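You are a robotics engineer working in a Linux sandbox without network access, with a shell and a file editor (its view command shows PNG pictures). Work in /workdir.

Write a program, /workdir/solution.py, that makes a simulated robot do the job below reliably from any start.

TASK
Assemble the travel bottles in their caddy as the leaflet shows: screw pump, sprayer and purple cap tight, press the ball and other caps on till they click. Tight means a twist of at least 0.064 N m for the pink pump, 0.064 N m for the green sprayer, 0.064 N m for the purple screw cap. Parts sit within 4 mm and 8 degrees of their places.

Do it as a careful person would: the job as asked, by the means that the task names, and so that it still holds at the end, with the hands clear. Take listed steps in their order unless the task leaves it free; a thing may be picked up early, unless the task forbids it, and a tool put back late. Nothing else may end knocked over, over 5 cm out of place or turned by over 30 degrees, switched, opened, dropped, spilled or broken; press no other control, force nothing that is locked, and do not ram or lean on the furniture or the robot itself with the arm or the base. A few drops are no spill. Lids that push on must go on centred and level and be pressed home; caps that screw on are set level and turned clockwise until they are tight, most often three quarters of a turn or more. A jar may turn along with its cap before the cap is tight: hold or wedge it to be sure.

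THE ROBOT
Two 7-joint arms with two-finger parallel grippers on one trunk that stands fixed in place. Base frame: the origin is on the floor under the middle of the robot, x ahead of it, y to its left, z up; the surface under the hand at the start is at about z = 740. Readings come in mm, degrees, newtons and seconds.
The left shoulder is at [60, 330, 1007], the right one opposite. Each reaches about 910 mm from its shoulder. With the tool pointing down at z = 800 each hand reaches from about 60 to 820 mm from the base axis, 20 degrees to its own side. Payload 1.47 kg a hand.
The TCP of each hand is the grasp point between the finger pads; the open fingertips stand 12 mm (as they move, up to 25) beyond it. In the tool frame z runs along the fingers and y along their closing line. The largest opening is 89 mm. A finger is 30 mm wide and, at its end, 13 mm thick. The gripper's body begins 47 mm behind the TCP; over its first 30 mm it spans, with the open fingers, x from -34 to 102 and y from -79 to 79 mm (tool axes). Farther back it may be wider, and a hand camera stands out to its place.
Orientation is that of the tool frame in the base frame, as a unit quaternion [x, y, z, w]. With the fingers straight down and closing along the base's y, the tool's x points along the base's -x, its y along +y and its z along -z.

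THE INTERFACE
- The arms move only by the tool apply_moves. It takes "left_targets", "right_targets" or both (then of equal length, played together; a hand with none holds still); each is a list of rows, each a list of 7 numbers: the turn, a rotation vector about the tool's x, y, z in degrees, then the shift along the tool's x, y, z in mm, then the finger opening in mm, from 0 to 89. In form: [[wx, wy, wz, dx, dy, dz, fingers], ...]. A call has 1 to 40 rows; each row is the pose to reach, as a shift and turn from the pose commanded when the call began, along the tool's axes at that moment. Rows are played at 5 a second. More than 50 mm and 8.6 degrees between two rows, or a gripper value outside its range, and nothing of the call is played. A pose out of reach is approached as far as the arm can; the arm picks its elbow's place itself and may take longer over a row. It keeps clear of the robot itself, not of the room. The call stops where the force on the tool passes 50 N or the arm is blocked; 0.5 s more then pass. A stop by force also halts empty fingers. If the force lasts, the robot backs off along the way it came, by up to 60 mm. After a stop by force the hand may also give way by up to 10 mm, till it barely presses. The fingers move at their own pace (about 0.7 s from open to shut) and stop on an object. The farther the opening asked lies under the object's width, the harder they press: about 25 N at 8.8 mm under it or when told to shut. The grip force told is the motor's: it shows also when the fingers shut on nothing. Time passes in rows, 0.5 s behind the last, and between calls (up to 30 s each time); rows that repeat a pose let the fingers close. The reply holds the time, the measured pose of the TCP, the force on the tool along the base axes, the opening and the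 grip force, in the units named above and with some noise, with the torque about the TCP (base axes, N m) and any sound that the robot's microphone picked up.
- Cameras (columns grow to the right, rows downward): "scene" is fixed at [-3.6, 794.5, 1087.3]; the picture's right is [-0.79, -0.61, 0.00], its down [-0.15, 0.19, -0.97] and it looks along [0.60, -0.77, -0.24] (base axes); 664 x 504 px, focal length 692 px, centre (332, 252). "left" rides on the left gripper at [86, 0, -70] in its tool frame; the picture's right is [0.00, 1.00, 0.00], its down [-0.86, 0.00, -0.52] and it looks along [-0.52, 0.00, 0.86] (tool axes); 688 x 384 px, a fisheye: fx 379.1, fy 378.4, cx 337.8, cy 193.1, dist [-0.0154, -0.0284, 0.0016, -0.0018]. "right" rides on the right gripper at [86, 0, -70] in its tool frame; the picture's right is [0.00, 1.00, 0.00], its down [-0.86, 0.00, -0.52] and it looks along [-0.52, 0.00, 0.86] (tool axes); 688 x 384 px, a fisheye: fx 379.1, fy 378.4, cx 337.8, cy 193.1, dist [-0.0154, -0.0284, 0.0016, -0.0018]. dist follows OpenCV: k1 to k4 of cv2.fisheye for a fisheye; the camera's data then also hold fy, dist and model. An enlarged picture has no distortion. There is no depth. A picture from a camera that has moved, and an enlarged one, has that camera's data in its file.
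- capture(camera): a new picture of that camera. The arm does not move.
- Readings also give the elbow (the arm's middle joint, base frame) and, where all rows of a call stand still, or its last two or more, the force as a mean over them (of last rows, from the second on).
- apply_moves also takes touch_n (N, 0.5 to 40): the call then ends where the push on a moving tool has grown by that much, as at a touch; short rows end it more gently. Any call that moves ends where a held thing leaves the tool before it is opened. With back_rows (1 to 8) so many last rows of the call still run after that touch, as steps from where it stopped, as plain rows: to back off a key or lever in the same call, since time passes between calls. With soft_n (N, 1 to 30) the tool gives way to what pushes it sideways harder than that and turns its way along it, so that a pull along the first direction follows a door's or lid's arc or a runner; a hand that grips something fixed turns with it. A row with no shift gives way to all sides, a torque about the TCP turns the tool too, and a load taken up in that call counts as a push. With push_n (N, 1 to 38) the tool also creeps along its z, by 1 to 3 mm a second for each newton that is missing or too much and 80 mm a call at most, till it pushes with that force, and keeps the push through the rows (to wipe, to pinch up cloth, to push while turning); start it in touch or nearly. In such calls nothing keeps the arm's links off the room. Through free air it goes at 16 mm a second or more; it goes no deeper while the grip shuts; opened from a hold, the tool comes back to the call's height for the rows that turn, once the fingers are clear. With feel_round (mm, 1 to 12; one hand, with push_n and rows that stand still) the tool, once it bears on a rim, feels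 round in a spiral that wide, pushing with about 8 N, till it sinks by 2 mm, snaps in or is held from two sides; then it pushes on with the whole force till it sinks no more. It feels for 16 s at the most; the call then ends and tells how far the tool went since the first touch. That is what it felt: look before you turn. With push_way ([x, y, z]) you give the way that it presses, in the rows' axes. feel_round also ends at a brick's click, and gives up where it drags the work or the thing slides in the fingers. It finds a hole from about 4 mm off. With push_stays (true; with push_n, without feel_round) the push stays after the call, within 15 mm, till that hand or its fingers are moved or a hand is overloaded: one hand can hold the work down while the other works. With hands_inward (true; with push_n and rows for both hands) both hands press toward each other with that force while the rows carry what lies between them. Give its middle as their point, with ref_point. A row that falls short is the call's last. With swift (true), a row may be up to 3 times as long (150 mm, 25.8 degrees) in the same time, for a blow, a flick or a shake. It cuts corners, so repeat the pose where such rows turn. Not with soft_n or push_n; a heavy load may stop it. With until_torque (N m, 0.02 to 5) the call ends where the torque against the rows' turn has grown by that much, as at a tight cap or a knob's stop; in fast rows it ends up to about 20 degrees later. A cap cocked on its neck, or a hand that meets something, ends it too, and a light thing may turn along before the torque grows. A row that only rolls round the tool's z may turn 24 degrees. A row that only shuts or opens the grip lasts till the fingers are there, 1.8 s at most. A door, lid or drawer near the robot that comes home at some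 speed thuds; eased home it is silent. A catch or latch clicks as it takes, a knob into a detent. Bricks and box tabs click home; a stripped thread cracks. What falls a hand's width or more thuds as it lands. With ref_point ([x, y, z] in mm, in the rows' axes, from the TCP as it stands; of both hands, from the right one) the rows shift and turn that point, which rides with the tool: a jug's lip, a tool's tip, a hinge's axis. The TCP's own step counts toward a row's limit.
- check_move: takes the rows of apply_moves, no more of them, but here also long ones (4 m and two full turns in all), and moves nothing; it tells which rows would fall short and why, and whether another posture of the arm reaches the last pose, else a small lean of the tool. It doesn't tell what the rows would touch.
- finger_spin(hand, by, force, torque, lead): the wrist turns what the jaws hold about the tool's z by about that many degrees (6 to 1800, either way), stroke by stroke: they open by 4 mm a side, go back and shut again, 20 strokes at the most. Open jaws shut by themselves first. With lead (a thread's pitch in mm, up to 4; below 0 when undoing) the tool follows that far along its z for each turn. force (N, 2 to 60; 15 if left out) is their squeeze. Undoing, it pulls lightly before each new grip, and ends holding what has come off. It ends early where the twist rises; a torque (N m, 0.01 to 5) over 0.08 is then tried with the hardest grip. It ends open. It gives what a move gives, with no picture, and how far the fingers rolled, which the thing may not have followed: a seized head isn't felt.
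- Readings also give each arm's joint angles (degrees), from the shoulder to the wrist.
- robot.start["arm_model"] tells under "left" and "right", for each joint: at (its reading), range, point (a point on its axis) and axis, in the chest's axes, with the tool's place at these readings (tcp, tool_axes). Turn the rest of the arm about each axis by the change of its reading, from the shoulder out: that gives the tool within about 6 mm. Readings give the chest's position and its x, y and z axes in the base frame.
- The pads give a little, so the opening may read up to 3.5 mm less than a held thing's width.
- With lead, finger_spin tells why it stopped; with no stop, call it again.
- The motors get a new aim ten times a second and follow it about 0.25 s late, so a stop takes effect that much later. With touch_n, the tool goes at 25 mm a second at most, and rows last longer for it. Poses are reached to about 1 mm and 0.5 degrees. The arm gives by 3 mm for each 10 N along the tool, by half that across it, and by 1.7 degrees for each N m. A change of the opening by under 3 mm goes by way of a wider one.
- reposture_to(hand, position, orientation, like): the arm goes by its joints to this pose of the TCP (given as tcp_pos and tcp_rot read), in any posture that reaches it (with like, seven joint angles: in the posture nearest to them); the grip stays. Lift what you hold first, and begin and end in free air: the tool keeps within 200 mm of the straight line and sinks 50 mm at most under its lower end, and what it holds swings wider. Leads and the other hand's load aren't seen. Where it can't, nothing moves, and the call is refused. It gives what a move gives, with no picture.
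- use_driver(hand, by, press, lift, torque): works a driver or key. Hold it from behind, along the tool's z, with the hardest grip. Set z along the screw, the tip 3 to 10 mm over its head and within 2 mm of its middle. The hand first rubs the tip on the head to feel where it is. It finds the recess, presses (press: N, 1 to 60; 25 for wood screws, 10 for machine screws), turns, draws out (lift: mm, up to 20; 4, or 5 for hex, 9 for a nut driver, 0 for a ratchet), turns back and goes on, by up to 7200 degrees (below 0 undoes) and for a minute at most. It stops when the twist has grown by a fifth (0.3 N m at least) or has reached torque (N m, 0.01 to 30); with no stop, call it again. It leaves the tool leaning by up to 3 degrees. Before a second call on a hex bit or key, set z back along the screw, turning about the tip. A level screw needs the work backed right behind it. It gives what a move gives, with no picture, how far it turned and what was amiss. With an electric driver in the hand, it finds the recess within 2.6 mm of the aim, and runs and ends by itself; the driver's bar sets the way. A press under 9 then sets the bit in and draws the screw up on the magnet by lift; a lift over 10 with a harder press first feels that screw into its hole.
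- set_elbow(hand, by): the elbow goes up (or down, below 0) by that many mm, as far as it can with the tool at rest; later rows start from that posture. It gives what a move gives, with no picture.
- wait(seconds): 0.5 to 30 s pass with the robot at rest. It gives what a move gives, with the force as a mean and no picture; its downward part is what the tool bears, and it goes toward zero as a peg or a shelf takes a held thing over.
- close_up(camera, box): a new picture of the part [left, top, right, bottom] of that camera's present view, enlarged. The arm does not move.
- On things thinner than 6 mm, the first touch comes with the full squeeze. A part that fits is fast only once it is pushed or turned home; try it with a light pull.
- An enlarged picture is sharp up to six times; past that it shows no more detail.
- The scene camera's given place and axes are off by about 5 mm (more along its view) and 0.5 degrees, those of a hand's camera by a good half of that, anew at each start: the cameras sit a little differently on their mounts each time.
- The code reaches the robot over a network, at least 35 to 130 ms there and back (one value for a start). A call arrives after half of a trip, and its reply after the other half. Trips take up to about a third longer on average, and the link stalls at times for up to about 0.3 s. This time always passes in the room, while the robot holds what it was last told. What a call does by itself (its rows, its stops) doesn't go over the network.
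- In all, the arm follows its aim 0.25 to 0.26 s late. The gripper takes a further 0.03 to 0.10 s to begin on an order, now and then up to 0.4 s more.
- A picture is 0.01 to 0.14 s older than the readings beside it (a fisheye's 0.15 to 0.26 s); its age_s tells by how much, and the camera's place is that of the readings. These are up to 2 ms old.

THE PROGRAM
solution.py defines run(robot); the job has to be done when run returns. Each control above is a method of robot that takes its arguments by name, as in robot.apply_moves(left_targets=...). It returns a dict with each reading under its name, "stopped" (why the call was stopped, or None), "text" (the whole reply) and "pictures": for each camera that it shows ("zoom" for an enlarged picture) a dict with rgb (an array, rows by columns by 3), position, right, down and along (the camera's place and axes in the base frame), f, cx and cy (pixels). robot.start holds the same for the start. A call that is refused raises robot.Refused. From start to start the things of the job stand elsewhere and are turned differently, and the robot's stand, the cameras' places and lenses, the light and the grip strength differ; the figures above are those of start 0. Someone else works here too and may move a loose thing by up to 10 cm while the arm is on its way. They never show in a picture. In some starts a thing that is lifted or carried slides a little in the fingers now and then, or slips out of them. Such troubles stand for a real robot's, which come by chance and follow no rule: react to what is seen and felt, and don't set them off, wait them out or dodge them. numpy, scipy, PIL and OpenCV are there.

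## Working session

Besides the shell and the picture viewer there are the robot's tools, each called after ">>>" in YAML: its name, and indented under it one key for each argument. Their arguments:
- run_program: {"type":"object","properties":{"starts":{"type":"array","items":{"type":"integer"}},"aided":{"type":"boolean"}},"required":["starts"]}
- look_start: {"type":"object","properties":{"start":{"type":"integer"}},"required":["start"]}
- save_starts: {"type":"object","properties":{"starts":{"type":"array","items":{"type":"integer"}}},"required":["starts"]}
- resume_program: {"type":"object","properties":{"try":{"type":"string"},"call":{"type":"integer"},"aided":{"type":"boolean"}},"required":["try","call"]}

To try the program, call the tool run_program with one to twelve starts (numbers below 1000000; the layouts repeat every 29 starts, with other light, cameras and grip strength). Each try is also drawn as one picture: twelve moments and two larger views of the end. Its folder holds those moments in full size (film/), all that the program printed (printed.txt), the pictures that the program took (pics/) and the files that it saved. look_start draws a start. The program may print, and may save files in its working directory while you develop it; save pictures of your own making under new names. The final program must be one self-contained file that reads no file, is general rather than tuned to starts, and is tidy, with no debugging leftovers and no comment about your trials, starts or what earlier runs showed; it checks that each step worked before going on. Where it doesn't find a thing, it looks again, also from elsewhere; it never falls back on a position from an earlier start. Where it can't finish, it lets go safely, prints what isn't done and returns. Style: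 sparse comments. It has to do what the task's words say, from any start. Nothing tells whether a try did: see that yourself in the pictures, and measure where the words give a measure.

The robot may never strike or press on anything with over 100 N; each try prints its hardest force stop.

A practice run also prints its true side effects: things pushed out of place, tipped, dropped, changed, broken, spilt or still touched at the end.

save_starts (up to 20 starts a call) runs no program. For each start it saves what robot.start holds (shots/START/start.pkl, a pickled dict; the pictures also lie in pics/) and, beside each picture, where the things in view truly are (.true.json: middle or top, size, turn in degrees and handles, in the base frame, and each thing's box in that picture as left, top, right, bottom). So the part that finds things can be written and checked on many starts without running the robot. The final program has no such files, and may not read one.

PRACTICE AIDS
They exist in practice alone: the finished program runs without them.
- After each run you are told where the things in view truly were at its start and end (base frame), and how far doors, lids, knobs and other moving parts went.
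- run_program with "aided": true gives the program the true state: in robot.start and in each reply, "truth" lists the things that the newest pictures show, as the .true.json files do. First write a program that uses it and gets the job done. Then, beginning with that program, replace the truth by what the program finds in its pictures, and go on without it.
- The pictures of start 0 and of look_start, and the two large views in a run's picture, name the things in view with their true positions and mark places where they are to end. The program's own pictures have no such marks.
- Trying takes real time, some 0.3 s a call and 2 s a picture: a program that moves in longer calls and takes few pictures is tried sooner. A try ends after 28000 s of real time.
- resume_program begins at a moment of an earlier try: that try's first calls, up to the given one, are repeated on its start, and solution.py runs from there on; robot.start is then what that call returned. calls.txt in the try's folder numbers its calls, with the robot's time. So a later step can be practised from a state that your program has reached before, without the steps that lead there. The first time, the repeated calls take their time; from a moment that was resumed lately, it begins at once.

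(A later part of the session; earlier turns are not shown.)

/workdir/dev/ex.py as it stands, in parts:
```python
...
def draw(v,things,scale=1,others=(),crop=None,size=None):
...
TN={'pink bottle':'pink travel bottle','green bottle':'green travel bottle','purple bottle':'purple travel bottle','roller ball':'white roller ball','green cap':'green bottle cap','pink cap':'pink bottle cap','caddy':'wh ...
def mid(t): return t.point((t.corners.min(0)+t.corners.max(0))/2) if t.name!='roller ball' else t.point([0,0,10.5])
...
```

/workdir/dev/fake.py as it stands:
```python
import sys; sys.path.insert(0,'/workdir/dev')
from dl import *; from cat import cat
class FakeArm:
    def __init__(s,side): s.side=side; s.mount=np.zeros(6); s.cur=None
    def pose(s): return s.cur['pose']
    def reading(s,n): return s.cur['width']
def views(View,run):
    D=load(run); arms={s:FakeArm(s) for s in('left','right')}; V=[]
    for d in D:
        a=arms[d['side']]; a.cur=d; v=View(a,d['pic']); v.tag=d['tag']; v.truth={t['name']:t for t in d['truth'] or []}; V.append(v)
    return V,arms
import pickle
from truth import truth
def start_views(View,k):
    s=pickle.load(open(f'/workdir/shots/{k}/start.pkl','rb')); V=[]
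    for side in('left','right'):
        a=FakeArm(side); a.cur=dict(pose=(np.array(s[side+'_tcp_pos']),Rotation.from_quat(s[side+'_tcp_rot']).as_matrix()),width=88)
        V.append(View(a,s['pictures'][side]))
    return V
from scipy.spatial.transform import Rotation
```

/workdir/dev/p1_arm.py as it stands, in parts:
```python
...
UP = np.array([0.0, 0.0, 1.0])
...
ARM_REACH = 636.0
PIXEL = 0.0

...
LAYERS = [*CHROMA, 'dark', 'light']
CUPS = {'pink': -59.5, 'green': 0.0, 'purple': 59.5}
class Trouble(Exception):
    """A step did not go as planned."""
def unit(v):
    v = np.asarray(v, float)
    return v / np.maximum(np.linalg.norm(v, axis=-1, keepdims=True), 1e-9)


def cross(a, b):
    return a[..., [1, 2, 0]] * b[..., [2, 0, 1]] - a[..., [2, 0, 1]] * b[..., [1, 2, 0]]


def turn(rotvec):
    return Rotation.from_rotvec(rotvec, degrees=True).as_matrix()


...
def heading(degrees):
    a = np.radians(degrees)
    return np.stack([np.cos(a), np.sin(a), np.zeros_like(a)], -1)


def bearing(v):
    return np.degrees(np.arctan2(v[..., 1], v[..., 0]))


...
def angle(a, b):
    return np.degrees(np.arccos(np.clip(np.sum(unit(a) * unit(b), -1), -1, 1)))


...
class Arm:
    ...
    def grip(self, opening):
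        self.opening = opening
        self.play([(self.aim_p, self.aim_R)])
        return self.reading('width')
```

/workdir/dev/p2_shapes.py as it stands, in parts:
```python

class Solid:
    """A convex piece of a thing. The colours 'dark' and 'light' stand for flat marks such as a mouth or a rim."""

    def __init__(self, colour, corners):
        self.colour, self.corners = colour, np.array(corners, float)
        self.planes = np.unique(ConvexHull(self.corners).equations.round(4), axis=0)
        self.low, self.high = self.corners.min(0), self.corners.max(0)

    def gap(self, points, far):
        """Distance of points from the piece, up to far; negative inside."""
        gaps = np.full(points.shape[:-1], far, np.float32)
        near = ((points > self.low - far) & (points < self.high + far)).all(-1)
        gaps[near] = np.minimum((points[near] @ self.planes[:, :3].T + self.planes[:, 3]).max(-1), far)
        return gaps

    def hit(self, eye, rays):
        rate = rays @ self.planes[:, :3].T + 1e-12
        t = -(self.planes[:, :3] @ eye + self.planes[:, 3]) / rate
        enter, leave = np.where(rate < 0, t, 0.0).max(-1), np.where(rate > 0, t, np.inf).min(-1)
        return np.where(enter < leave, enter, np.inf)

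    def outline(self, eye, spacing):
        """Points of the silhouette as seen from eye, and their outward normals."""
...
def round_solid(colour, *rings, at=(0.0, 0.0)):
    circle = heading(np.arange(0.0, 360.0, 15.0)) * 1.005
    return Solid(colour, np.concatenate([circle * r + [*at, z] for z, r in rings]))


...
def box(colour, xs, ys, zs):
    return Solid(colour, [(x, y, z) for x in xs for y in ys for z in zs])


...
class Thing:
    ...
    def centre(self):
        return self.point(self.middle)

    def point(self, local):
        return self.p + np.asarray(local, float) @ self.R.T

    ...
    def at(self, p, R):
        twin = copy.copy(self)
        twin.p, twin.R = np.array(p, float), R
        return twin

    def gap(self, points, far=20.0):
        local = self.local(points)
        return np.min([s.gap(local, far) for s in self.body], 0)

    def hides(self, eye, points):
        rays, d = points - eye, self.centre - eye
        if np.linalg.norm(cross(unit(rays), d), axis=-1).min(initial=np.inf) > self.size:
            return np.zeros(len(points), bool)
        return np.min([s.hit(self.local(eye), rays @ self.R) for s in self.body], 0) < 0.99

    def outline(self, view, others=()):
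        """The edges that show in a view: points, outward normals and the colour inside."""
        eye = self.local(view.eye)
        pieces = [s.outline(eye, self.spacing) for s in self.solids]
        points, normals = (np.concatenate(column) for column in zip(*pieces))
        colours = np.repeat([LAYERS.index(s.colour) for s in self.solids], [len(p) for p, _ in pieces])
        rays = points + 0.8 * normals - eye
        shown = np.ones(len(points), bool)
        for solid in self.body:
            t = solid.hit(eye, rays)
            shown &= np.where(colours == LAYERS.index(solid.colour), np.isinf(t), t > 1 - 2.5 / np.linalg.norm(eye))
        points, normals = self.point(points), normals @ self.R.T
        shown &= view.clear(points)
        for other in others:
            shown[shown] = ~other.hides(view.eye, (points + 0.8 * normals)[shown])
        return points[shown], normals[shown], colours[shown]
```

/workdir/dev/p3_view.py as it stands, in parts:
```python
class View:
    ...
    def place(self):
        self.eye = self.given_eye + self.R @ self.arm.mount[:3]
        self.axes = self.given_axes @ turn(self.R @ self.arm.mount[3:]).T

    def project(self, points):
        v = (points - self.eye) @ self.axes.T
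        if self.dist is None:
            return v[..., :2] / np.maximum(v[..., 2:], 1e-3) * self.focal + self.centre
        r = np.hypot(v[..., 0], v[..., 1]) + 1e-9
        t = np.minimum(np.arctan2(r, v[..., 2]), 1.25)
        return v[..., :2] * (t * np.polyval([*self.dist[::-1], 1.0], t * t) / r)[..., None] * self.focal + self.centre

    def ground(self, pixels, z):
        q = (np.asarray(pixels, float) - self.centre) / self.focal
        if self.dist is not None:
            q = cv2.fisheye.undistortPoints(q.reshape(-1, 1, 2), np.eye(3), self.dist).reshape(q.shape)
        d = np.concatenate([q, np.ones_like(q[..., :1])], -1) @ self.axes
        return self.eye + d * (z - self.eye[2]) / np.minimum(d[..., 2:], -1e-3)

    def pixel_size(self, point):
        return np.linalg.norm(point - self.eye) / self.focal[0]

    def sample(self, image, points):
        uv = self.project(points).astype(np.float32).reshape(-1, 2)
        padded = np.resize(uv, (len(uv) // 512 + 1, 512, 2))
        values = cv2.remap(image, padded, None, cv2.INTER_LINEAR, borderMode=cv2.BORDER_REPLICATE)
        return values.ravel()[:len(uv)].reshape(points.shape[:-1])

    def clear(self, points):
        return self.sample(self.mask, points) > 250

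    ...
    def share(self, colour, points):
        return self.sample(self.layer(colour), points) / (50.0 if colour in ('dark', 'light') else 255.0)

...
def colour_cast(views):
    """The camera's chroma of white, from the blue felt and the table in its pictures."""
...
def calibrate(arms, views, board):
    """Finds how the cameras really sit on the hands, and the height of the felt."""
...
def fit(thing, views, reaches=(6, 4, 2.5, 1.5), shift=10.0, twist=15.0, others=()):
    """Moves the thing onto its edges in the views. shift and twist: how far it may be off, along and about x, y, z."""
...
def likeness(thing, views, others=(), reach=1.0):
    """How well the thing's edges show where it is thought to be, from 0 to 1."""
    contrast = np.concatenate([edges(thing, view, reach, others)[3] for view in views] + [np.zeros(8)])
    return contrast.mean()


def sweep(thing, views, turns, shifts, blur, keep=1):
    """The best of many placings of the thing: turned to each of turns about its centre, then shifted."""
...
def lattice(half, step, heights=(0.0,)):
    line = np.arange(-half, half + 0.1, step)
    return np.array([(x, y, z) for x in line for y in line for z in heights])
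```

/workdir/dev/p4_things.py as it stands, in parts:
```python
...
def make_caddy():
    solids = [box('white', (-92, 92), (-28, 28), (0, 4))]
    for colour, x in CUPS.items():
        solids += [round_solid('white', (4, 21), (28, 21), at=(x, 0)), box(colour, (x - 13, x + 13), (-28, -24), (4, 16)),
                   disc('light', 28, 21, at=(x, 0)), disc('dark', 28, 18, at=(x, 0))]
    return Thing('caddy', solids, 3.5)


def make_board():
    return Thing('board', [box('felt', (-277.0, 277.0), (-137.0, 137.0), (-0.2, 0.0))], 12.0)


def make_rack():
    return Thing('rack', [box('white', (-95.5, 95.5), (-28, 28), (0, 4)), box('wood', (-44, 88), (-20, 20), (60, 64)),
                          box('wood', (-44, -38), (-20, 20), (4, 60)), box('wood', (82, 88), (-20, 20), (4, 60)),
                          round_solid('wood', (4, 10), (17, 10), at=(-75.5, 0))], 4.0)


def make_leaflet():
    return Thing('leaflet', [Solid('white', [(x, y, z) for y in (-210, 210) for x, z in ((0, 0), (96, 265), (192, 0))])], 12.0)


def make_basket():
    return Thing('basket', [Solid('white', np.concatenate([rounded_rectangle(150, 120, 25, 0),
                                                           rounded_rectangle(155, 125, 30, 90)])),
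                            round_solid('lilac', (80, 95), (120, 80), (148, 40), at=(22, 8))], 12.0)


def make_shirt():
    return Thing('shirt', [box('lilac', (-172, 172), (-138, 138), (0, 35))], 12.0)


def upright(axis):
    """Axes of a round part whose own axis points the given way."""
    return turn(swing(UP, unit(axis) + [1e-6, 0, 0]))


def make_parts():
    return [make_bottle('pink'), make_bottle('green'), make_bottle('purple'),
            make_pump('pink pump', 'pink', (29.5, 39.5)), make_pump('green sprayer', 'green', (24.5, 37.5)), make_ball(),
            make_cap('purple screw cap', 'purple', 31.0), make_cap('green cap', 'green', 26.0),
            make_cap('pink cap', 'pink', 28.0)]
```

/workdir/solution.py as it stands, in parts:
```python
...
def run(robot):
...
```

View /workdir/dev/v.png

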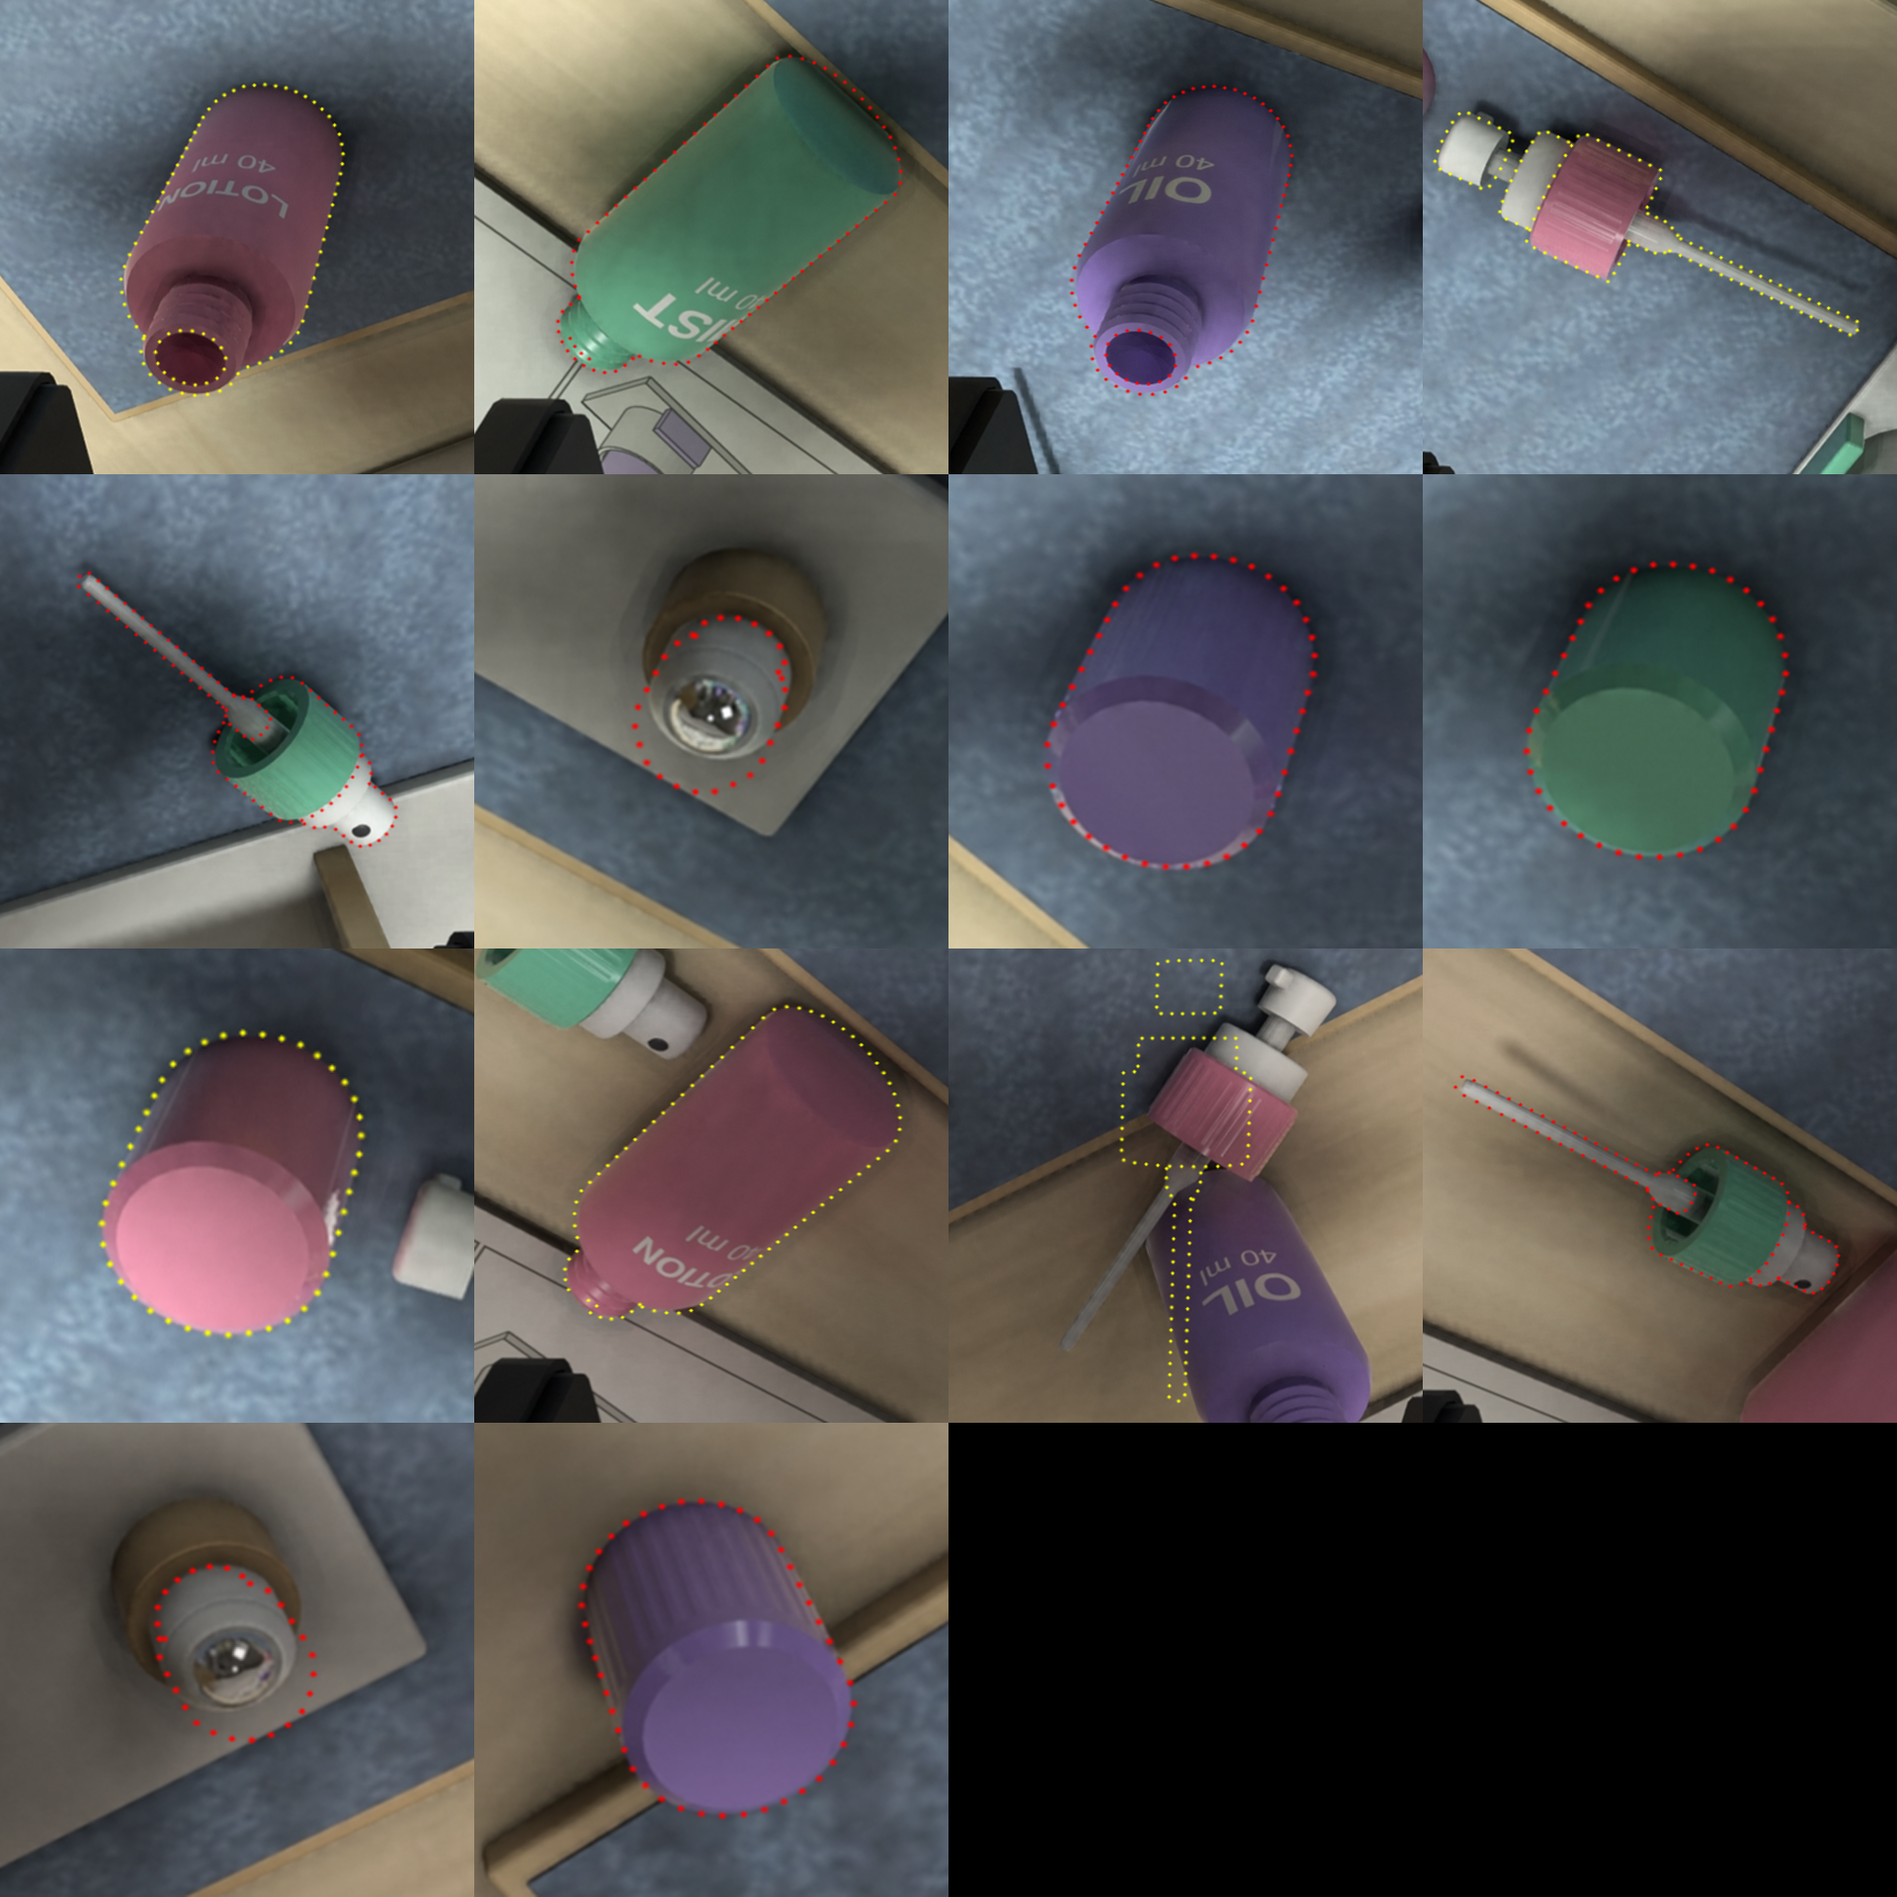

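```bash
cd /workdir && python3 - <<'E'
s=open('dev/p2_shapes.py').read()
s=s.replace('''    """A convex piece of a thing. The colours 'dark' and 'light' stand for flat marks such as a mouth or a rim."""''','''    """A convex piece of a thing. 'dark' and 'light' are flat marks, such as a mouth; no colour means not looked for."""''')
s=s.replace('''        pieces = [s.outline(eye, self.spacing) for s in self.solids]''','''        solids = [s for s in self.solids if s.colour]
        pieces = [s.outline(eye, self.spacing) for s in solids]''')
s=s.replace("[LAYERS.index(s.colour) for s in self.solids]","[LAYERS.index(s.colour) for s in solids]")
s=s.replace('''        for solid in self.body:
            t = solid.hit(eye, rays)
''','''        for solid in (s for s in self.body if s.colour):
            t = solid.hit(eye, rays)
''')
s=s.replace('''        local = self.local(points)
        return np.min([s.gap(local, far) for s in self.body], 0)
''','''        corners = self.point(self.corners)
        gaps = np.full(points.shape[:-1], far, np.float32)
        near = within(points, corners.min(0) - far, corners.max(0) + far)
        if near.any():
            local = self.local(points[near])
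            gaps[near] = np.min([s.gap(local, far) for s in self.body], 0)
        return gaps
''')
s=s.replace("near = ((points > self.low - far) & (points < self.high + far)).all(-1)","near = within(points, self.low - far, self.high + far)")
s=s.replace('''

class Solid:''','''

def within(points, low, high):
    x, y, z = np.moveaxis(points, -1, 0)
    return (x > low[0]) & (x < high[0]) & (y > low[1]) & (y < high[1]) & (z > low[2]) & (z < high[2])


class Solid:''',1)
open('dev/p2_shapes.py','w').write(s)
s=open('dev/p4_things.py').read()
s=s.replace("(-0.2, 0.0))], 12.0)","(-0.2, 0.0)),\n                           box(None, (-280.0, 280.0), (-140.0, 140.0), (-8.0, 0.0))], 12.0)")
s=s.replace("round_solid('lilac', (80, 95)","round_solid(None, (80, 95)")
open('dev/p4_things.py','w').write(s)
E
cat > dev/p5_scene.py <<'E'


def votes(views, colour, points):
    """The share of the views that see a colour at each point."""
    seen = [view.clear(points) for view in views]
    return sum(view.share(colour, points) * s for view, s in zip(views, seen)) / (sum(seen) + 0.5)


def best_views(views, point, others, count=5):
    usable = [v for v in views if v.clear(point + lattice(20, 20)).mean() > 0.7
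              and not any(t.hides(v.eye, point[None] + 8 * UP)[0] for t in others)]
    return sorted(usable, key=lambda v: v.pixel_size(point))[:count]


def yawed(angles):
    return turn(np.multiply.outer(np.asarray(angles, float), UP))


def tipped(tilt, step, span=360.0):
    return [upright(np.cos(np.radians(tilt)) * UP + np.sin(np.radians(tilt)) * h)
            for h in heading(np.arange(0.0, span, step))]


FLAT = dict(shift=(20.0, 20.0, 0.01), twist=(0.01, 0.01, 10.0))


class Scene:
    """Where everything is. seats maps each mounted part to what carries it."""

    def __init__(self):
        self.board, self.rack, self.caddy = make_board(), make_rack(), make_caddy()
        self.leaflet, self.basket, self.shirt = make_leaflet(), make_basket(), make_shirt()
        self.parts = make_parts()
        self.mounted = []

    @property
    def table(self):
        return self.board.p[2] - 8.0

    def furniture(self):
        return [t for t in (self.leaflet, self.basket, self.shirt, self.rack) if t.p is not None]

    def things(self, *without):
        every = [self.board, *self.furniture(), self.caddy, *self.parts]
        return [t for t in every if t.p is not None and t not in without]

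    def floor(self, p):
        return self.board.p[2] if (abs(self.board.local(p)[:2]) < [280, 140]).all() else self.table

    def field(self, step, height):
        """A grid over the board and its surroundings."""
        return self.board.point(np.stack(np.broadcast_arrays(*np.ogrid[-420:420:step, -260:290:step], height), -1))

    def find_board(self, views):
        grid = np.stack(np.broadcast_arrays(*np.ogrid[150:900:5, -550:600:5], TABLE + 8.0), -1)
        felt = ndimage.binary_opening(votes(views, 'felt', grid) > 0.4, iterations=2)
        labels, count = ndimage.label(ndimage.binary_dilation(felt, iterations=4))
        if not count:
            raise Trouble('the board is not in sight')
        spots = grid[felt & (labels == np.bincount(labels[felt]).argmax())][:, :2]
        centre, (a, b), slant = cv2.minAreaRect(spots.astype(np.float32))
        yaw = (slant if a > b else slant + 90.0) % 180.0 - 180.0
        self.board.p, self.board.R = np.array([*centre, TABLE + 8.0]), yawed(yaw)
        fit(self.board, views, (30, 15, 8, 4), **FLAT)

    def find_furniture(self, views):
        fit(self.board, views, (8, 4), **FLAT)
        for thing, offset, yaw in ((self.leaflet, (235, 20, -8), 0), (self.basket, (90, 475, -8), 0),
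                                   (self.shirt, (40, -495, -8), 0)):
            thing.p, thing.R = self.board.p + offset, yawed(yaw)
            found = sweep(thing, views, yawed(np.arange(-20, 21, 5)), lattice(80, 10), 8.0)[0]
            fit(found, views, (12, 8, 4), **FLAT)
            thing.p, thing.R = found.p, found.R
        self.rack.p, self.rack.R = self.board.point([160, 85, 0]), self.board.R
        near = best_views(views, self.rack.centre, [])
        found = sweep(self.rack, near, yawed(np.arange(-8, 9, 4)) @ self.rack.R, lattice(24, 4), 3.0)[0]
        fit(found, near, (5, 3, 2), **FLAT)
        self.rack.p, self.rack.R = found.p, found.R

    def outside(self, points, things, margin):
        return np.min([t.gap(points, margin + 1) for t in things], 0) > margin

    def find_caddy(self, views):
        grid = self.field(5, 8.0)
        white = votes(views, 'white', grid) * self.outside(grid - 6 * UP, self.furniture(), 6.0)
        density = ndimage.gaussian_filter(white, 7.0)
        peaks = np.argwhere((density == ndimage.maximum_filter(density, 9)) & (density > 0.5 * density.max()))
        tried = []
        for spot in sorted(peaks, key=lambda k: -density[tuple(k)])[:3]:
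            p = grid[tuple(spot)] - 8 * UP
            near = best_views(views, p, self.furniture())
            for twin in sweep(self.caddy.at(p, np.eye(3)), near, yawed(np.arange(0, 360, 12)), lattice(36, 6), 3.0, 3):
                twin = sweep(twin, near, yawed([-4, 0, 4]) @ twin.R, lattice(6, 2), 1.5)[0]
                tried.append((fit(twin, near, (3, 2, 1.5), (10, 10, 0.3), (0.3, 0.3, 10)), twin))
        score, twin = max(tried, key=lambda pair: pair[0], default=(0.0, None))
        LOG('caddy', sorted([round(float(t[0]), 2) for t in tried])[::-1])
        if score < 0.15:
            raise Trouble('the caddy is not in sight')
        self.shift_caddy(twin.p, twin.R)

    def shift_caddy(self, p, R):
        for part in self.mounted:
            part.p = p + R @ self.caddy.local(part.p)
        self.caddy.p, self.caddy.R = p, R

    def spots(self, views, colour):
        """Places where the views agree on a colour, outside all that is known."""
        grid = np.array([self.field(5, height) for height in (5.0, 16.0, 40.0)])
        agreed = votes(views, colour, grid) * self.outside(grid, self.things(self.board), 2.0)
        agreed = ndimage.gaussian_filter(agreed, (0, 1, 1)).max(0)
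        spots = []
        while agreed.max() > 0.22 and len(spots) < 8:
            p = grid[0][np.unravel_index(agreed.argmax(), agreed.shape)]
            agreed[np.linalg.norm(grid[0] - p, axis=-1) < 28] = 0
            spots.append(np.array([*p[:2], self.floor(p)]))
        return spots

    def guesses(self, part, spot, views):
        """The part, fitted to the views in each of the ways it may rest near the spot."""
        radius = part.grip[2]
        ways = {'bottle': [([np.eye(3)], 30.5), (tipped(88, 30), radius + 2), (tipped(45, 45), 36.0)],
                'pump': [(tipped(95, 20), radius), (tipped(120, 20), radius + 4)],
                'cap': [([np.eye(3)], 14.0), (tipped(90, 30, 180), radius)],
                'ball': [([np.eye(3)], 11.0), (tipped(90, 30), radius)]}[part.kind]
        found = []
        for turns, height in ways:
            start = part.at(spot + height * UP - part.middle, np.eye(3))
            twin = sweep(start, views[:4], turns, lattice(radius, radius / 3, (-3.0, 3.0)), 2.5)[0]
            found.append((fit(twin, views, (7, 4, 2.5)), twin))
        return found

    def find_parts(self, views, wanted):
        for part in wanted:
            part.p = None
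        for colour in dict.fromkeys(part.colour for part in wanted):
            spots = self.spots(views, colour)
            for part in (part for part in wanted if part.colour == colour):
                known, tried = self.things(self.board), []
                for spot in spots:
                    near = best_views(views, spot + 10 * UP, self.furniture())
                    if near and self.outside(spot + 12 * UP, known, -4.0):
                        tried += self.guesses(part, spot, near)
                tried = [(score, twin) for score, twin in tried if self.outside(twin.centre, known, 4.0)
                         and twin.point(twin.corners)[:, 2].min() > self.table - 5]
                score, twin = max(tried, key=lambda pair: pair[0], default=(0.0, None))
                LOG(part.name, len(spots), sorted([round(float(t[0]), 2) for t in tried])[::-1][:6])
                if score > 0.2:
                    fit(twin, best_views(views, twin.centre, self.furniture(), 8), (3, 2, 1.5))
                    part.p, part.R = twin.p, twin.R
E
sed -i "s/^PIXEL = 0.0/PIXEL = 0.0\nTABLE = 740.0\nLOG = print/" dev/p1_arm.py
cat > dev/t6.py <<'E'
exec(open('/workdir/dev/ex.py').read())
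for r in sys.argv[1:]:
    V,arms=views(View,r); T={}
    for v in V: T.update(v.truth)
    S=[v for v in V if v.tag in('survey','start')]
    for a in arms.values(): a.cast=colour_cast([v for v in S if v.arm is a])
    sc=Scene(); tt=[time.time()]; tick=lambda: tt.append(time.time())
    sc.find_board(S[:4]); tick(); print(r,'board',sc.board.p-T['blue felt board']['centre'])
    calibrate(list(arms.values()),S,sc.board); tick()
    for v in V: v.place()
    sc.find_furniture(S); tick()
    for t in sc.furniture(): print(t.name,t.p-sc.board.p,'%.1f %.2f'%(bearing(t.R[:,0]),likeness(t,S,reach=4)))
    sc.find_caddy(S); tick(); print(sc.caddy.centre-T[TN['caddy']]['centre'],bearing(sc.caddy.R[:,0]),T[TN['caddy']]['yaw'])
    sc.find_parts(S,[p for p in sc.parts if p.kind!='ball']); tick()
    for q in sc.parts:
        t=T[TN.get(q.name,q.name)]
        if q.p is not None: print('  ',q.name.ljust(17),mid(q)-t['centre'],'%.0f'%angle(q.axis,UP),t['tilt'])
    print(np.diff(tt))
cat('/workdir/dev/v.png',[draw(v,sc.things()) for v in S],3,1)
E
python3 dev/t6.py 013_start29 013_start31 013_start35 013_start32
```

```text
013_start29 board [-3.59 -0.38  4.  ]
leaflet [217.1   10.31  -8.  ] -2.0 0.57
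basket [100.14 447.55  -8.  ] 0.1 0.38
shirt [  40.87 -524.13   -8.  ] 0.1 0.65
rack [  75.1  -165.16    0.01] -93.5 0.50
caddy [0.56, 0.47, 0.38, 0.07, 0.07, 0.06, 0.05, 0.05, 0.03]
[-0.54 -0.2  -0.27] -1.271446739744272 -1.0
pink bottle 8 [0.72, 0.72, 0.72, 0.72, 0.72, 0.65]
pink pump 8 [0.66, 0.66, 0.3, 0.28, 0.11, 0.06]
pink cap 8 [0.63, 0.43, 0.09, 0.01, 0.0]
green bottle 8 [0.61, 0.59, 0.58, 0.32, 0.3, 0.28]
green sprayer 8 [0.59, 0.59, 0.27, 0.23, 0.21, 0.15]
green cap 8 [0.69, 0.52, 0.0]
purple bottle 8 [0.68, 0.27, 0.23, 0.21, 0.19, 0.17]
purple screw cap 8 [0.69, 0.47]
   pink bottle       [ 0.13 -0.32  0.11] 1 0
   green bottle      [ 1.96 -0.85 -1.61] 91 87
   purple bottle     [-0.01 -0.49  0.57] 0 0
   pink pump         [-0.37 -0.6  -0.51] 94 94
   green sprayer     [-0.81  0.16  0.68] 90 91
   purple screw cap  [-0.1  -0.38  1.15] 1 0
   green cap         [-0.37  0.48  0.61] 1 0
   pink cap          [-0.16 -0.58  1.07] 4 0
[ 0.29  2.65  2.29 11.04 26.06]
013_start31 board [-7.72 -5.16  4.  ]
leaflet [230.91   2.42  -8.  ] -0.8 0.56
basket [ 82.96 461.72  -8.  ] -0.1 0.42
shirt [  23.73 -510.4    -8.  ] 0.1 0.60
rack [  82.07 -161.69    0.  ] -91.1 0.55
caddy [0.12, 0.11, 0.11, 0.1, 0.09, 0.08, 0.08, 0.08, 0.07]Traceback (most recent call last):
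  File "/workdir/dev/t6.py", line 13, in <module>
    sc.find_caddy(S); tick(); print(sc.caddy.centre-T[TN['caddy']]['centre'],bearing(sc.caddy.R[:,0]),T[TN['caddy']]['yaw'])
    ~~~~~~~~~~~~~^^^
  File "/workdir/dev/p5_scene.py", line 98, in find_caddy
    raise Trouble('the caddy is not in sight')
Trouble: the caddy is not in sight
```

```bash
cd /workdir && cat > dev/t7.py <<'E'
exec(open('/workdir/dev/ex.py').read())
import cProfile,pstats
ims=[]
for r in sys.argv[1:]:
    V,arms=views(View,r); T={}
    for v in V: T.update(v.truth)
    S=[v for v in V if v.tag in('survey','start')]
    for a in arms.values(): a.cast=colour_cast([v for v in S if v.arm is a])
    sc=Scene(); sc.find_board(S[:4]); calibrate(list(arms.values()),S,sc.board); sc.find_furniture(S)
    g=sc.field(5,8.); m=sc.outside(g-6*UP,sc.furniture(),6.)
    im=[votes(S,'white',g)*m]
    for c in CUPS:
        grid=np.array([sc.field(5,h) for h in(5.,16.,40.)]); im.append((votes(S,c,grid)*sc.outside(grid,sc.furniture(),2.)).max(0))
    ims+=[cv2.applyColorMap(cv2.resize((i.T[::-1]*255).astype(np.uint8),None,fx=3,fy=3,interpolation=cv2.INTER_NEAREST),cv2.COLORMAP_TURBO) for i in im]
cat('/workdir/dev/v.png',ims,4,1)
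cProfile.run("sc.find_caddy(S); sc.find_parts(S,sc.parts[:1]+sc.parts[3:4])",'/tmp/prof'); pstats.Stats('/tmp/prof').sort_stats('tottime').print_stats(14)
E
python3 dev/t7.py 013_start31 013_start32 013_start35 013_start29 | cut -c1-150
```

```text
caddy [0.56, 0.47, 0.38, 0.07, 0.07, 0.06, 0.05, 0.05, 0.03]
pink bottle 8 [0.72, 0.72, 0.72, 0.72, 0.72, 0.65]
pink pump 8 [0.66, 0.66, 0.3, 0.28, 0.11, 0.06]
Mon Dec 21 09:01:43 2026    /tmp/prof

         2873625 function calls (2856204 primitive calls) in 26.666 seconds

   Ordered by: internal time
   List reduced from 271 to 14 due to restriction <14>

   ncalls  tottime  percall  cumtime  percall filename:lineno(function)
    11551    8.744    0.001    9.660    0.001 /workdir/dev/p3_view.py:26(project)
    17421    2.287    0.000    8.335    0.000 /workdir/dev/p2_shapes.py:29(outline)
       50    1.558    0.031   20.171    0.403 /workdir/dev/p3_view.py:191(sweep)
    54096    1.394    0.000    1.394    0.000 /workdir/dev/p1_arm.py:37(cross)
   160121    1.225    0.000    1.225    0.000 {method 'reduce' of 'numpy.ufunc' objects}
    12935    1.199    0.000    1.739    0.000 /workdir/dev/p2_shapes.py:23(hit)
    11551    0.678    0.000    0.678    0.000 {remap}
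    74700    0.653    0.000    1.801    0.000 /workdir/dev/p1_arm.py:32(unit)
     3057    0.625    0.000   11.913    0.004 /workdir/dev/p2_shapes.py:110(outline)
     3057    0.568    0.000   11.389    0.004 /workdir/dev/p3_view.py:75(shares)
    17421    0.362    0.000    0.362    0.000 {convexHull}
```

View /workdir/dev/v.png

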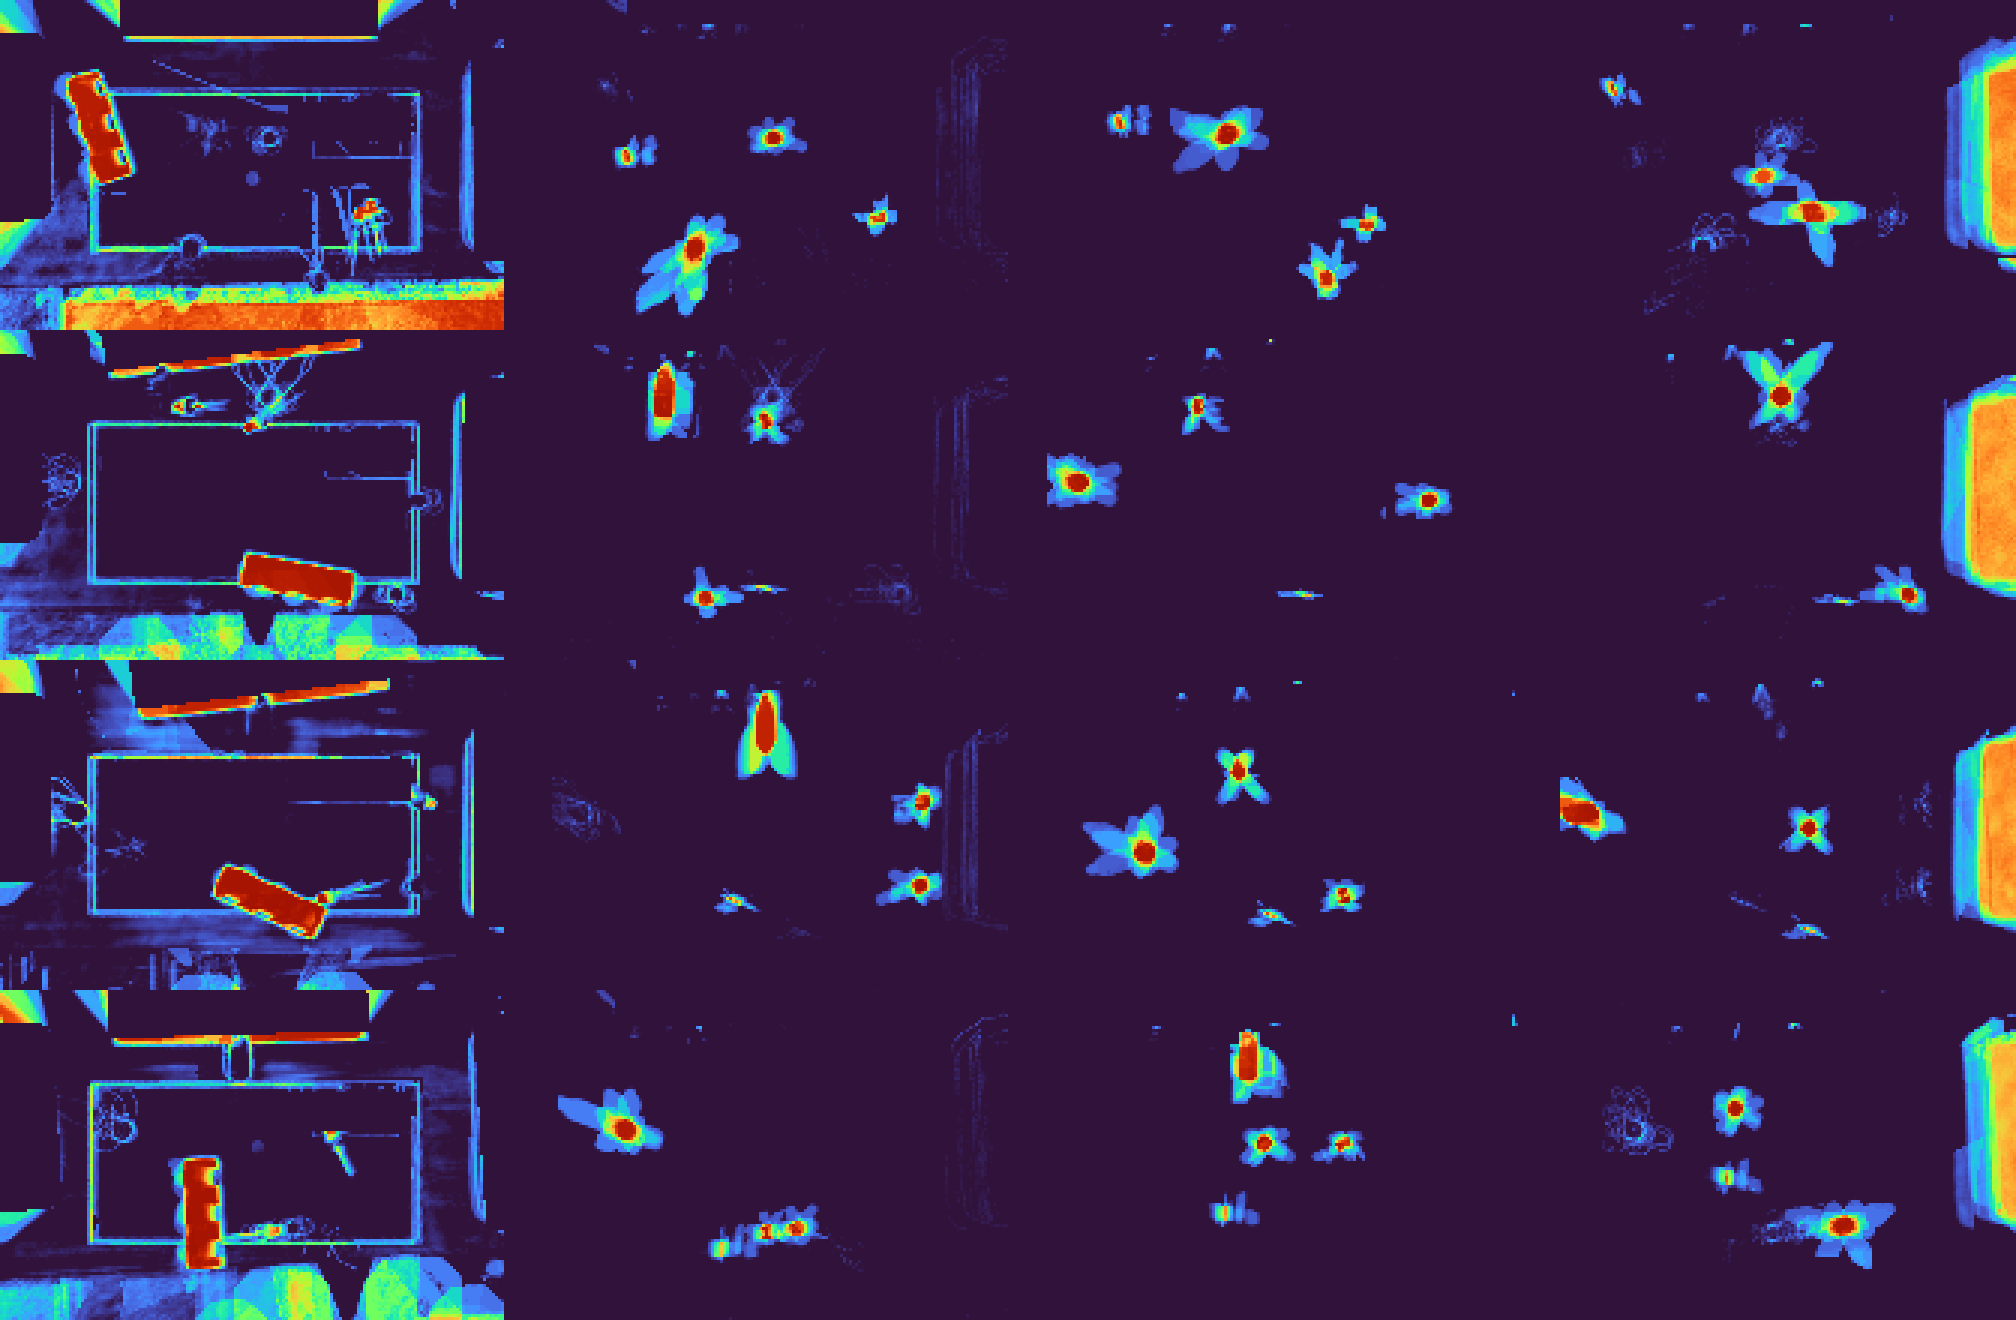

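```bash
cd /workdir && python3 - <<'E'
s=open('dev/p5_scene.py').read()
a=s.index("    def find_caddy"); b=s.index("    def shift_caddy")
s=s[:a]+'''    def find_caddy(self, views):
        grid = self.field(4, 9.0)
        free = self.outside(grid - 7 * UP, self.furniture(), 0.0)
        probes = [(x, y, 'white') for x in (-86, -30, 30, 86) for y in (-21, 21)]
        probes += [(x + dx, -26, colour) for colour, x in CUPS.items() for dx in (-7, 7)]
        maps = {c: ndimage.maximum_filter(votes(views, c, grid) * free, 2) for c in ('white', *CUPS)}
        turns = yawed(np.arange(0, 360, 4))
        scores = np.array([sum(np.roll(maps[c], -np.round((R @ [x, y, 0])[:2] / 4).astype(int), (0, 1))
                               for x, y, c in probes) for R in turns])
        k, *cell = np.unravel_index(scores.argmax(), scores.shape)
        twin = self.caddy.at(grid[tuple(cell)] - 9 * UP, self.board.R @ turns[k])
        near = best_views(views, twin.centre, self.furniture(), 6)
        twin = sweep(twin, near, yawed([-3, 0, 3]) @ twin.R, lattice(8, 2), 1.5)[0]
        score = fit(twin, near, (3, 2, 1.5), (10, 10, 0.3), (0.3, 0.3, 10), self.mounted_on(twin))
        LOG('caddy', scores.max(), score)
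        if score < 0.2:
            raise Trouble('the caddy is not in sight')
        self.shift_caddy(twin.p, twin.R)

    def mounted_on(self, caddy):
        return [part.at(caddy.point(self.caddy.local(part.p)), part.R) for part in self.mounted]

'''+s[b:]
a=s.index("    def spots"); b=s.index("    def guesses")
s=s[:a]+'''    def spots(self, views, colour):
        """Places where the views agree on a colour, outside all that is known."""
        grid = np.array([self.field(5, height) for height in (4.0, 15.0, 40.0)])
        agreed = votes(views, colour, grid) * self.outside(grid, self.things(self.board), 2.0)
        agreed = ndimage.gaussian_filter(agreed, (0, 1, 1)).max(0)
        agreed *= (agreed == ndimage.maximum_filter(agreed, 3)) & self.outside(grid[1], self.furniture(), 5.0)
        spots = []
        while agreed.max() > 0.3 and len(spots) < 6:
            p = grid[0][np.unravel_index(agreed.argmax(), agreed.shape)]
            agreed[np.linalg.norm(grid[0] - p, axis=-1) < 20] = 0
            spots.append(np.array([*p[:2], self.floor(p)]))
        return spots

'''+s[b:]
open('dev/p5_scene.py','w').write(s)
s=open('dev/p3_view.py').read()
a=s.index("    def project"); b=s.index("    def ground")
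s=s[:a]+'''    def project(self, points):
        d = np.asarray(points - self.eye, np.float32).reshape(-1, 3)
        x, y, z = self.axes.astype(np.float32) @ d.T
        if self.dist is None:
            scale = 1 / np.maximum(z, 1e-3)
        else:
            r = np.sqrt(x * x + y * y + 1e-9)
            t = np.minimum(np.arctan2(r, z), 1.25)
            (k1, k2, k3, k4), s = self.dist.tolist(), t * t
            scale = t * (1 + s * (k1 + s * (k2 + s * (k3 + s * k4)))) / r
        (fx, fy), (cx, cy) = self.focal.tolist(), self.centre.tolist()
        return np.stack([x * scale * fx + cx, y * scale * fy + cy], -1).reshape(*np.shape(points)[:-1], 2)

'''+s[b:]
s=s.replace("uv = self.project(points).astype(np.float32).reshape(-1, 2)","uv = self.project(points).reshape(-1, 2)")
open('dev/p3_view.py','w').write(s)
s=open('dev/p4_things.py').read()
s=s.replace("(-138, 138), (0, 35)","(-138, 138), (0, 39)")
open('dev/p4_things.py','w').write(s)
s=open('dev/p1_arm.py').read()
s=s.replace("return v / np.maximum(np.linalg.norm(v, axis=-1, keepdims=True), 1e-9)","return v / np.sqrt((v * v).sum(-1, keepdims=True) + 1e-18)")
s=s.replace("return a[..., [1, 2, 0]] * b[..., [2, 0, 1]] - a[..., [2, 0, 1]] * b[..., [1, 2, 0]]","return a.take([1, 2, 0], -1) * b.take([2, 0, 1], -1) - a.take([2, 0, 1], -1) * b.take([1, 2, 0], -1)")
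open('dev/p1_arm.py','w').write(s)
E
python3 dev/t6.py 013_start31 013_start35 013_start32
```

```text
013_start31 board [-7.72 -5.18  4.  ]
leaflet [230.91   2.43  -8.  ] -0.8 0.56
basket [ 82.95 461.73  -8.  ] -0.1 0.42
shirt [  24.82 -508.9    -8.  ] -0.1 0.57
rack [  82.07 -161.69    0.  ] -91.1 0.55
caddy 12.810653890515484 0.5702762644478659
[-0.38  0.37 -0.14] 17.07325511395949 17.0
pink bottle 4 [0.64, 0.33, 0.24, 0.19, 0.16, 0.14]
pink pump 4 [0.55, 0.55, 0.27, 0.25, 0.16, 0.14]
pink cap 4 [0.67, 0.46, 0.16]
green bottle 3 [0.75, 0.63, 0.22, 0.15, 0.14, 0.14]
green sprayer 3 [0.56, 0.55, 0.23, 0.19]
green cap 3 [0.46, 0.39]
purple bottle 5 [0.72, 0.36, 0.32, 0.19, 0.19, 0.18]
purple screw cap 5 [0.62, 0.37, 0.19, 0.15, 0.03, 0.0]
   pink bottle       [ 0.71 -0.13  0.3 ] 0 0
   green bottle      [0.27 0.62 0.38] 0 0
   purple bottle     [-0.19 -0.41  0.17] 0 0
   pink pump         [ 0.39  0.82 -0.07] 92 93
   green sprayer     [0.15 1.35 0.03] 105 106
   purple screw cap  [0.4  0.06 1.48] 2 0
   green cap         [-1.83 -0.56  0.  ] 11 0
   pink cap          [0.01 0.8  0.96] 3 0
[0.26 2.81 2.5  2.66 9.66]
013_start35 board [1.65 0.21 4.  ]
leaflet [233.11 -18.51  -8.  ] 6.4 0.64
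basket [ 77.26 463.06  -8.  ] 0.1 0.35
shirt [  18.48 -508.19   -8.  ] -0.6 0.61
rack [  85.21 -160.71    0.  ] -90.3 0.54
caddy 12.118531623175588 0.5860398649735321
[ 0.96 -0.12 -2.16] -114.43923286374837 -115.0
pink bottle 4 [0.55, 0.26, 0.24, 0.22, 0.17, 0.17]
pink pump 4 [0.55, 0.46, 0.31, 0.3, 0.25, 0.19]
pink cap 4 [0.68, 0.46]
green bottle 4 [0.77, 0.51, 0.26, 0.22, 0.21, 0.2]
green sprayer 4 [0.69, 0.69, 0.24, 0.24, 0.07, 0.04]
green cap 4 [0.67, 0.55, 0.02, 0.0]
purple bottle 2 [0.68, 0.42, 0.4, 0.18, 0.15, 0.14]
purple screw cap 2 [0.69, 0.37]
   pink bottle       [ 2.86 -0.47 -2.68] 91 90
   green bottle      [ 0.1  -0.12 -1.38] 1 0
   purple bottle     [-0.22  0.3  -2.31] 33 34
   pink pump         [ 1.35  0.31 -1.51] 118 118
   green sprayer     [ 0.9  -0.01 -1.57] 106 106
   purple screw cap  [ 0.18  0.29 -0.45] 1 0
   green cap         [ 0.56  0.73 -1.29] 2 0
   pink cap          [ 0.76 -0.31 -1.53] 2 0
[ 0.19  2.55  2.08  2.4  11.1 ]
013_start32 board [ 0.81 -0.71  4.  ]
leaflet [248.76  31.42  -8.  ] 7.4 0.63
basket [ 89.03 479.54  -8.  ] -0.1 0.34
shirt [  28.89 -491.12   -8.  ] -0.8 0.60
rack [  86.   -160.36    0.  ] -89.9 0.49
caddy 10.81561292993819 0.5950678549901136
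[ 0.53 -0.77 -1.61] -100.54849299187697 -101.0
pink bottle 3 [0.69, 0.38, 0.2, 0.15, 0.14, 0.12]
pink pump 3 [0.61, 0.61, 0.2, 0.18]
pink cap 3 [0.57, 0.42]
green bottle 4 [0.67, 0.18, 0.16, 0.14, 0.14, 0.12]
green sprayer 4 [0.59, 0.59, 0.48, 0.3, 0.25, 0.16]
green cap 4 [0.68, 0.46, 0.18]
purple bottle 4 [0.53, 0.34, 0.27, 0.24, 0.24, 0.23]
purple screw cap 4 [0.6, 0.31, 0.13, 0.12, 0.1, 0.09]
   pink bottle       [ 0.98 -0.5  -1.82] 91 90
   green bottle      [ 0.48  0.9  -1.3 ] 1 0
   purple bottle     [ 0.52 -1.   -1.44] 1 0
   pink pump         [ 0.42 -0.43 -0.76] 105 105
   green sprayer     [-0.45 -0.2  -1.39] 105 106
   purple screw cap  [ 0.1  -0.71 -0.4 ] 2 0
   green cap         [ 0.24  0.17 -1.47] 1 0
   pink cap          [-0.51 -0.29 -1.05] 8 0
[0.21 2.17 1.89 2.48 9.64]
```

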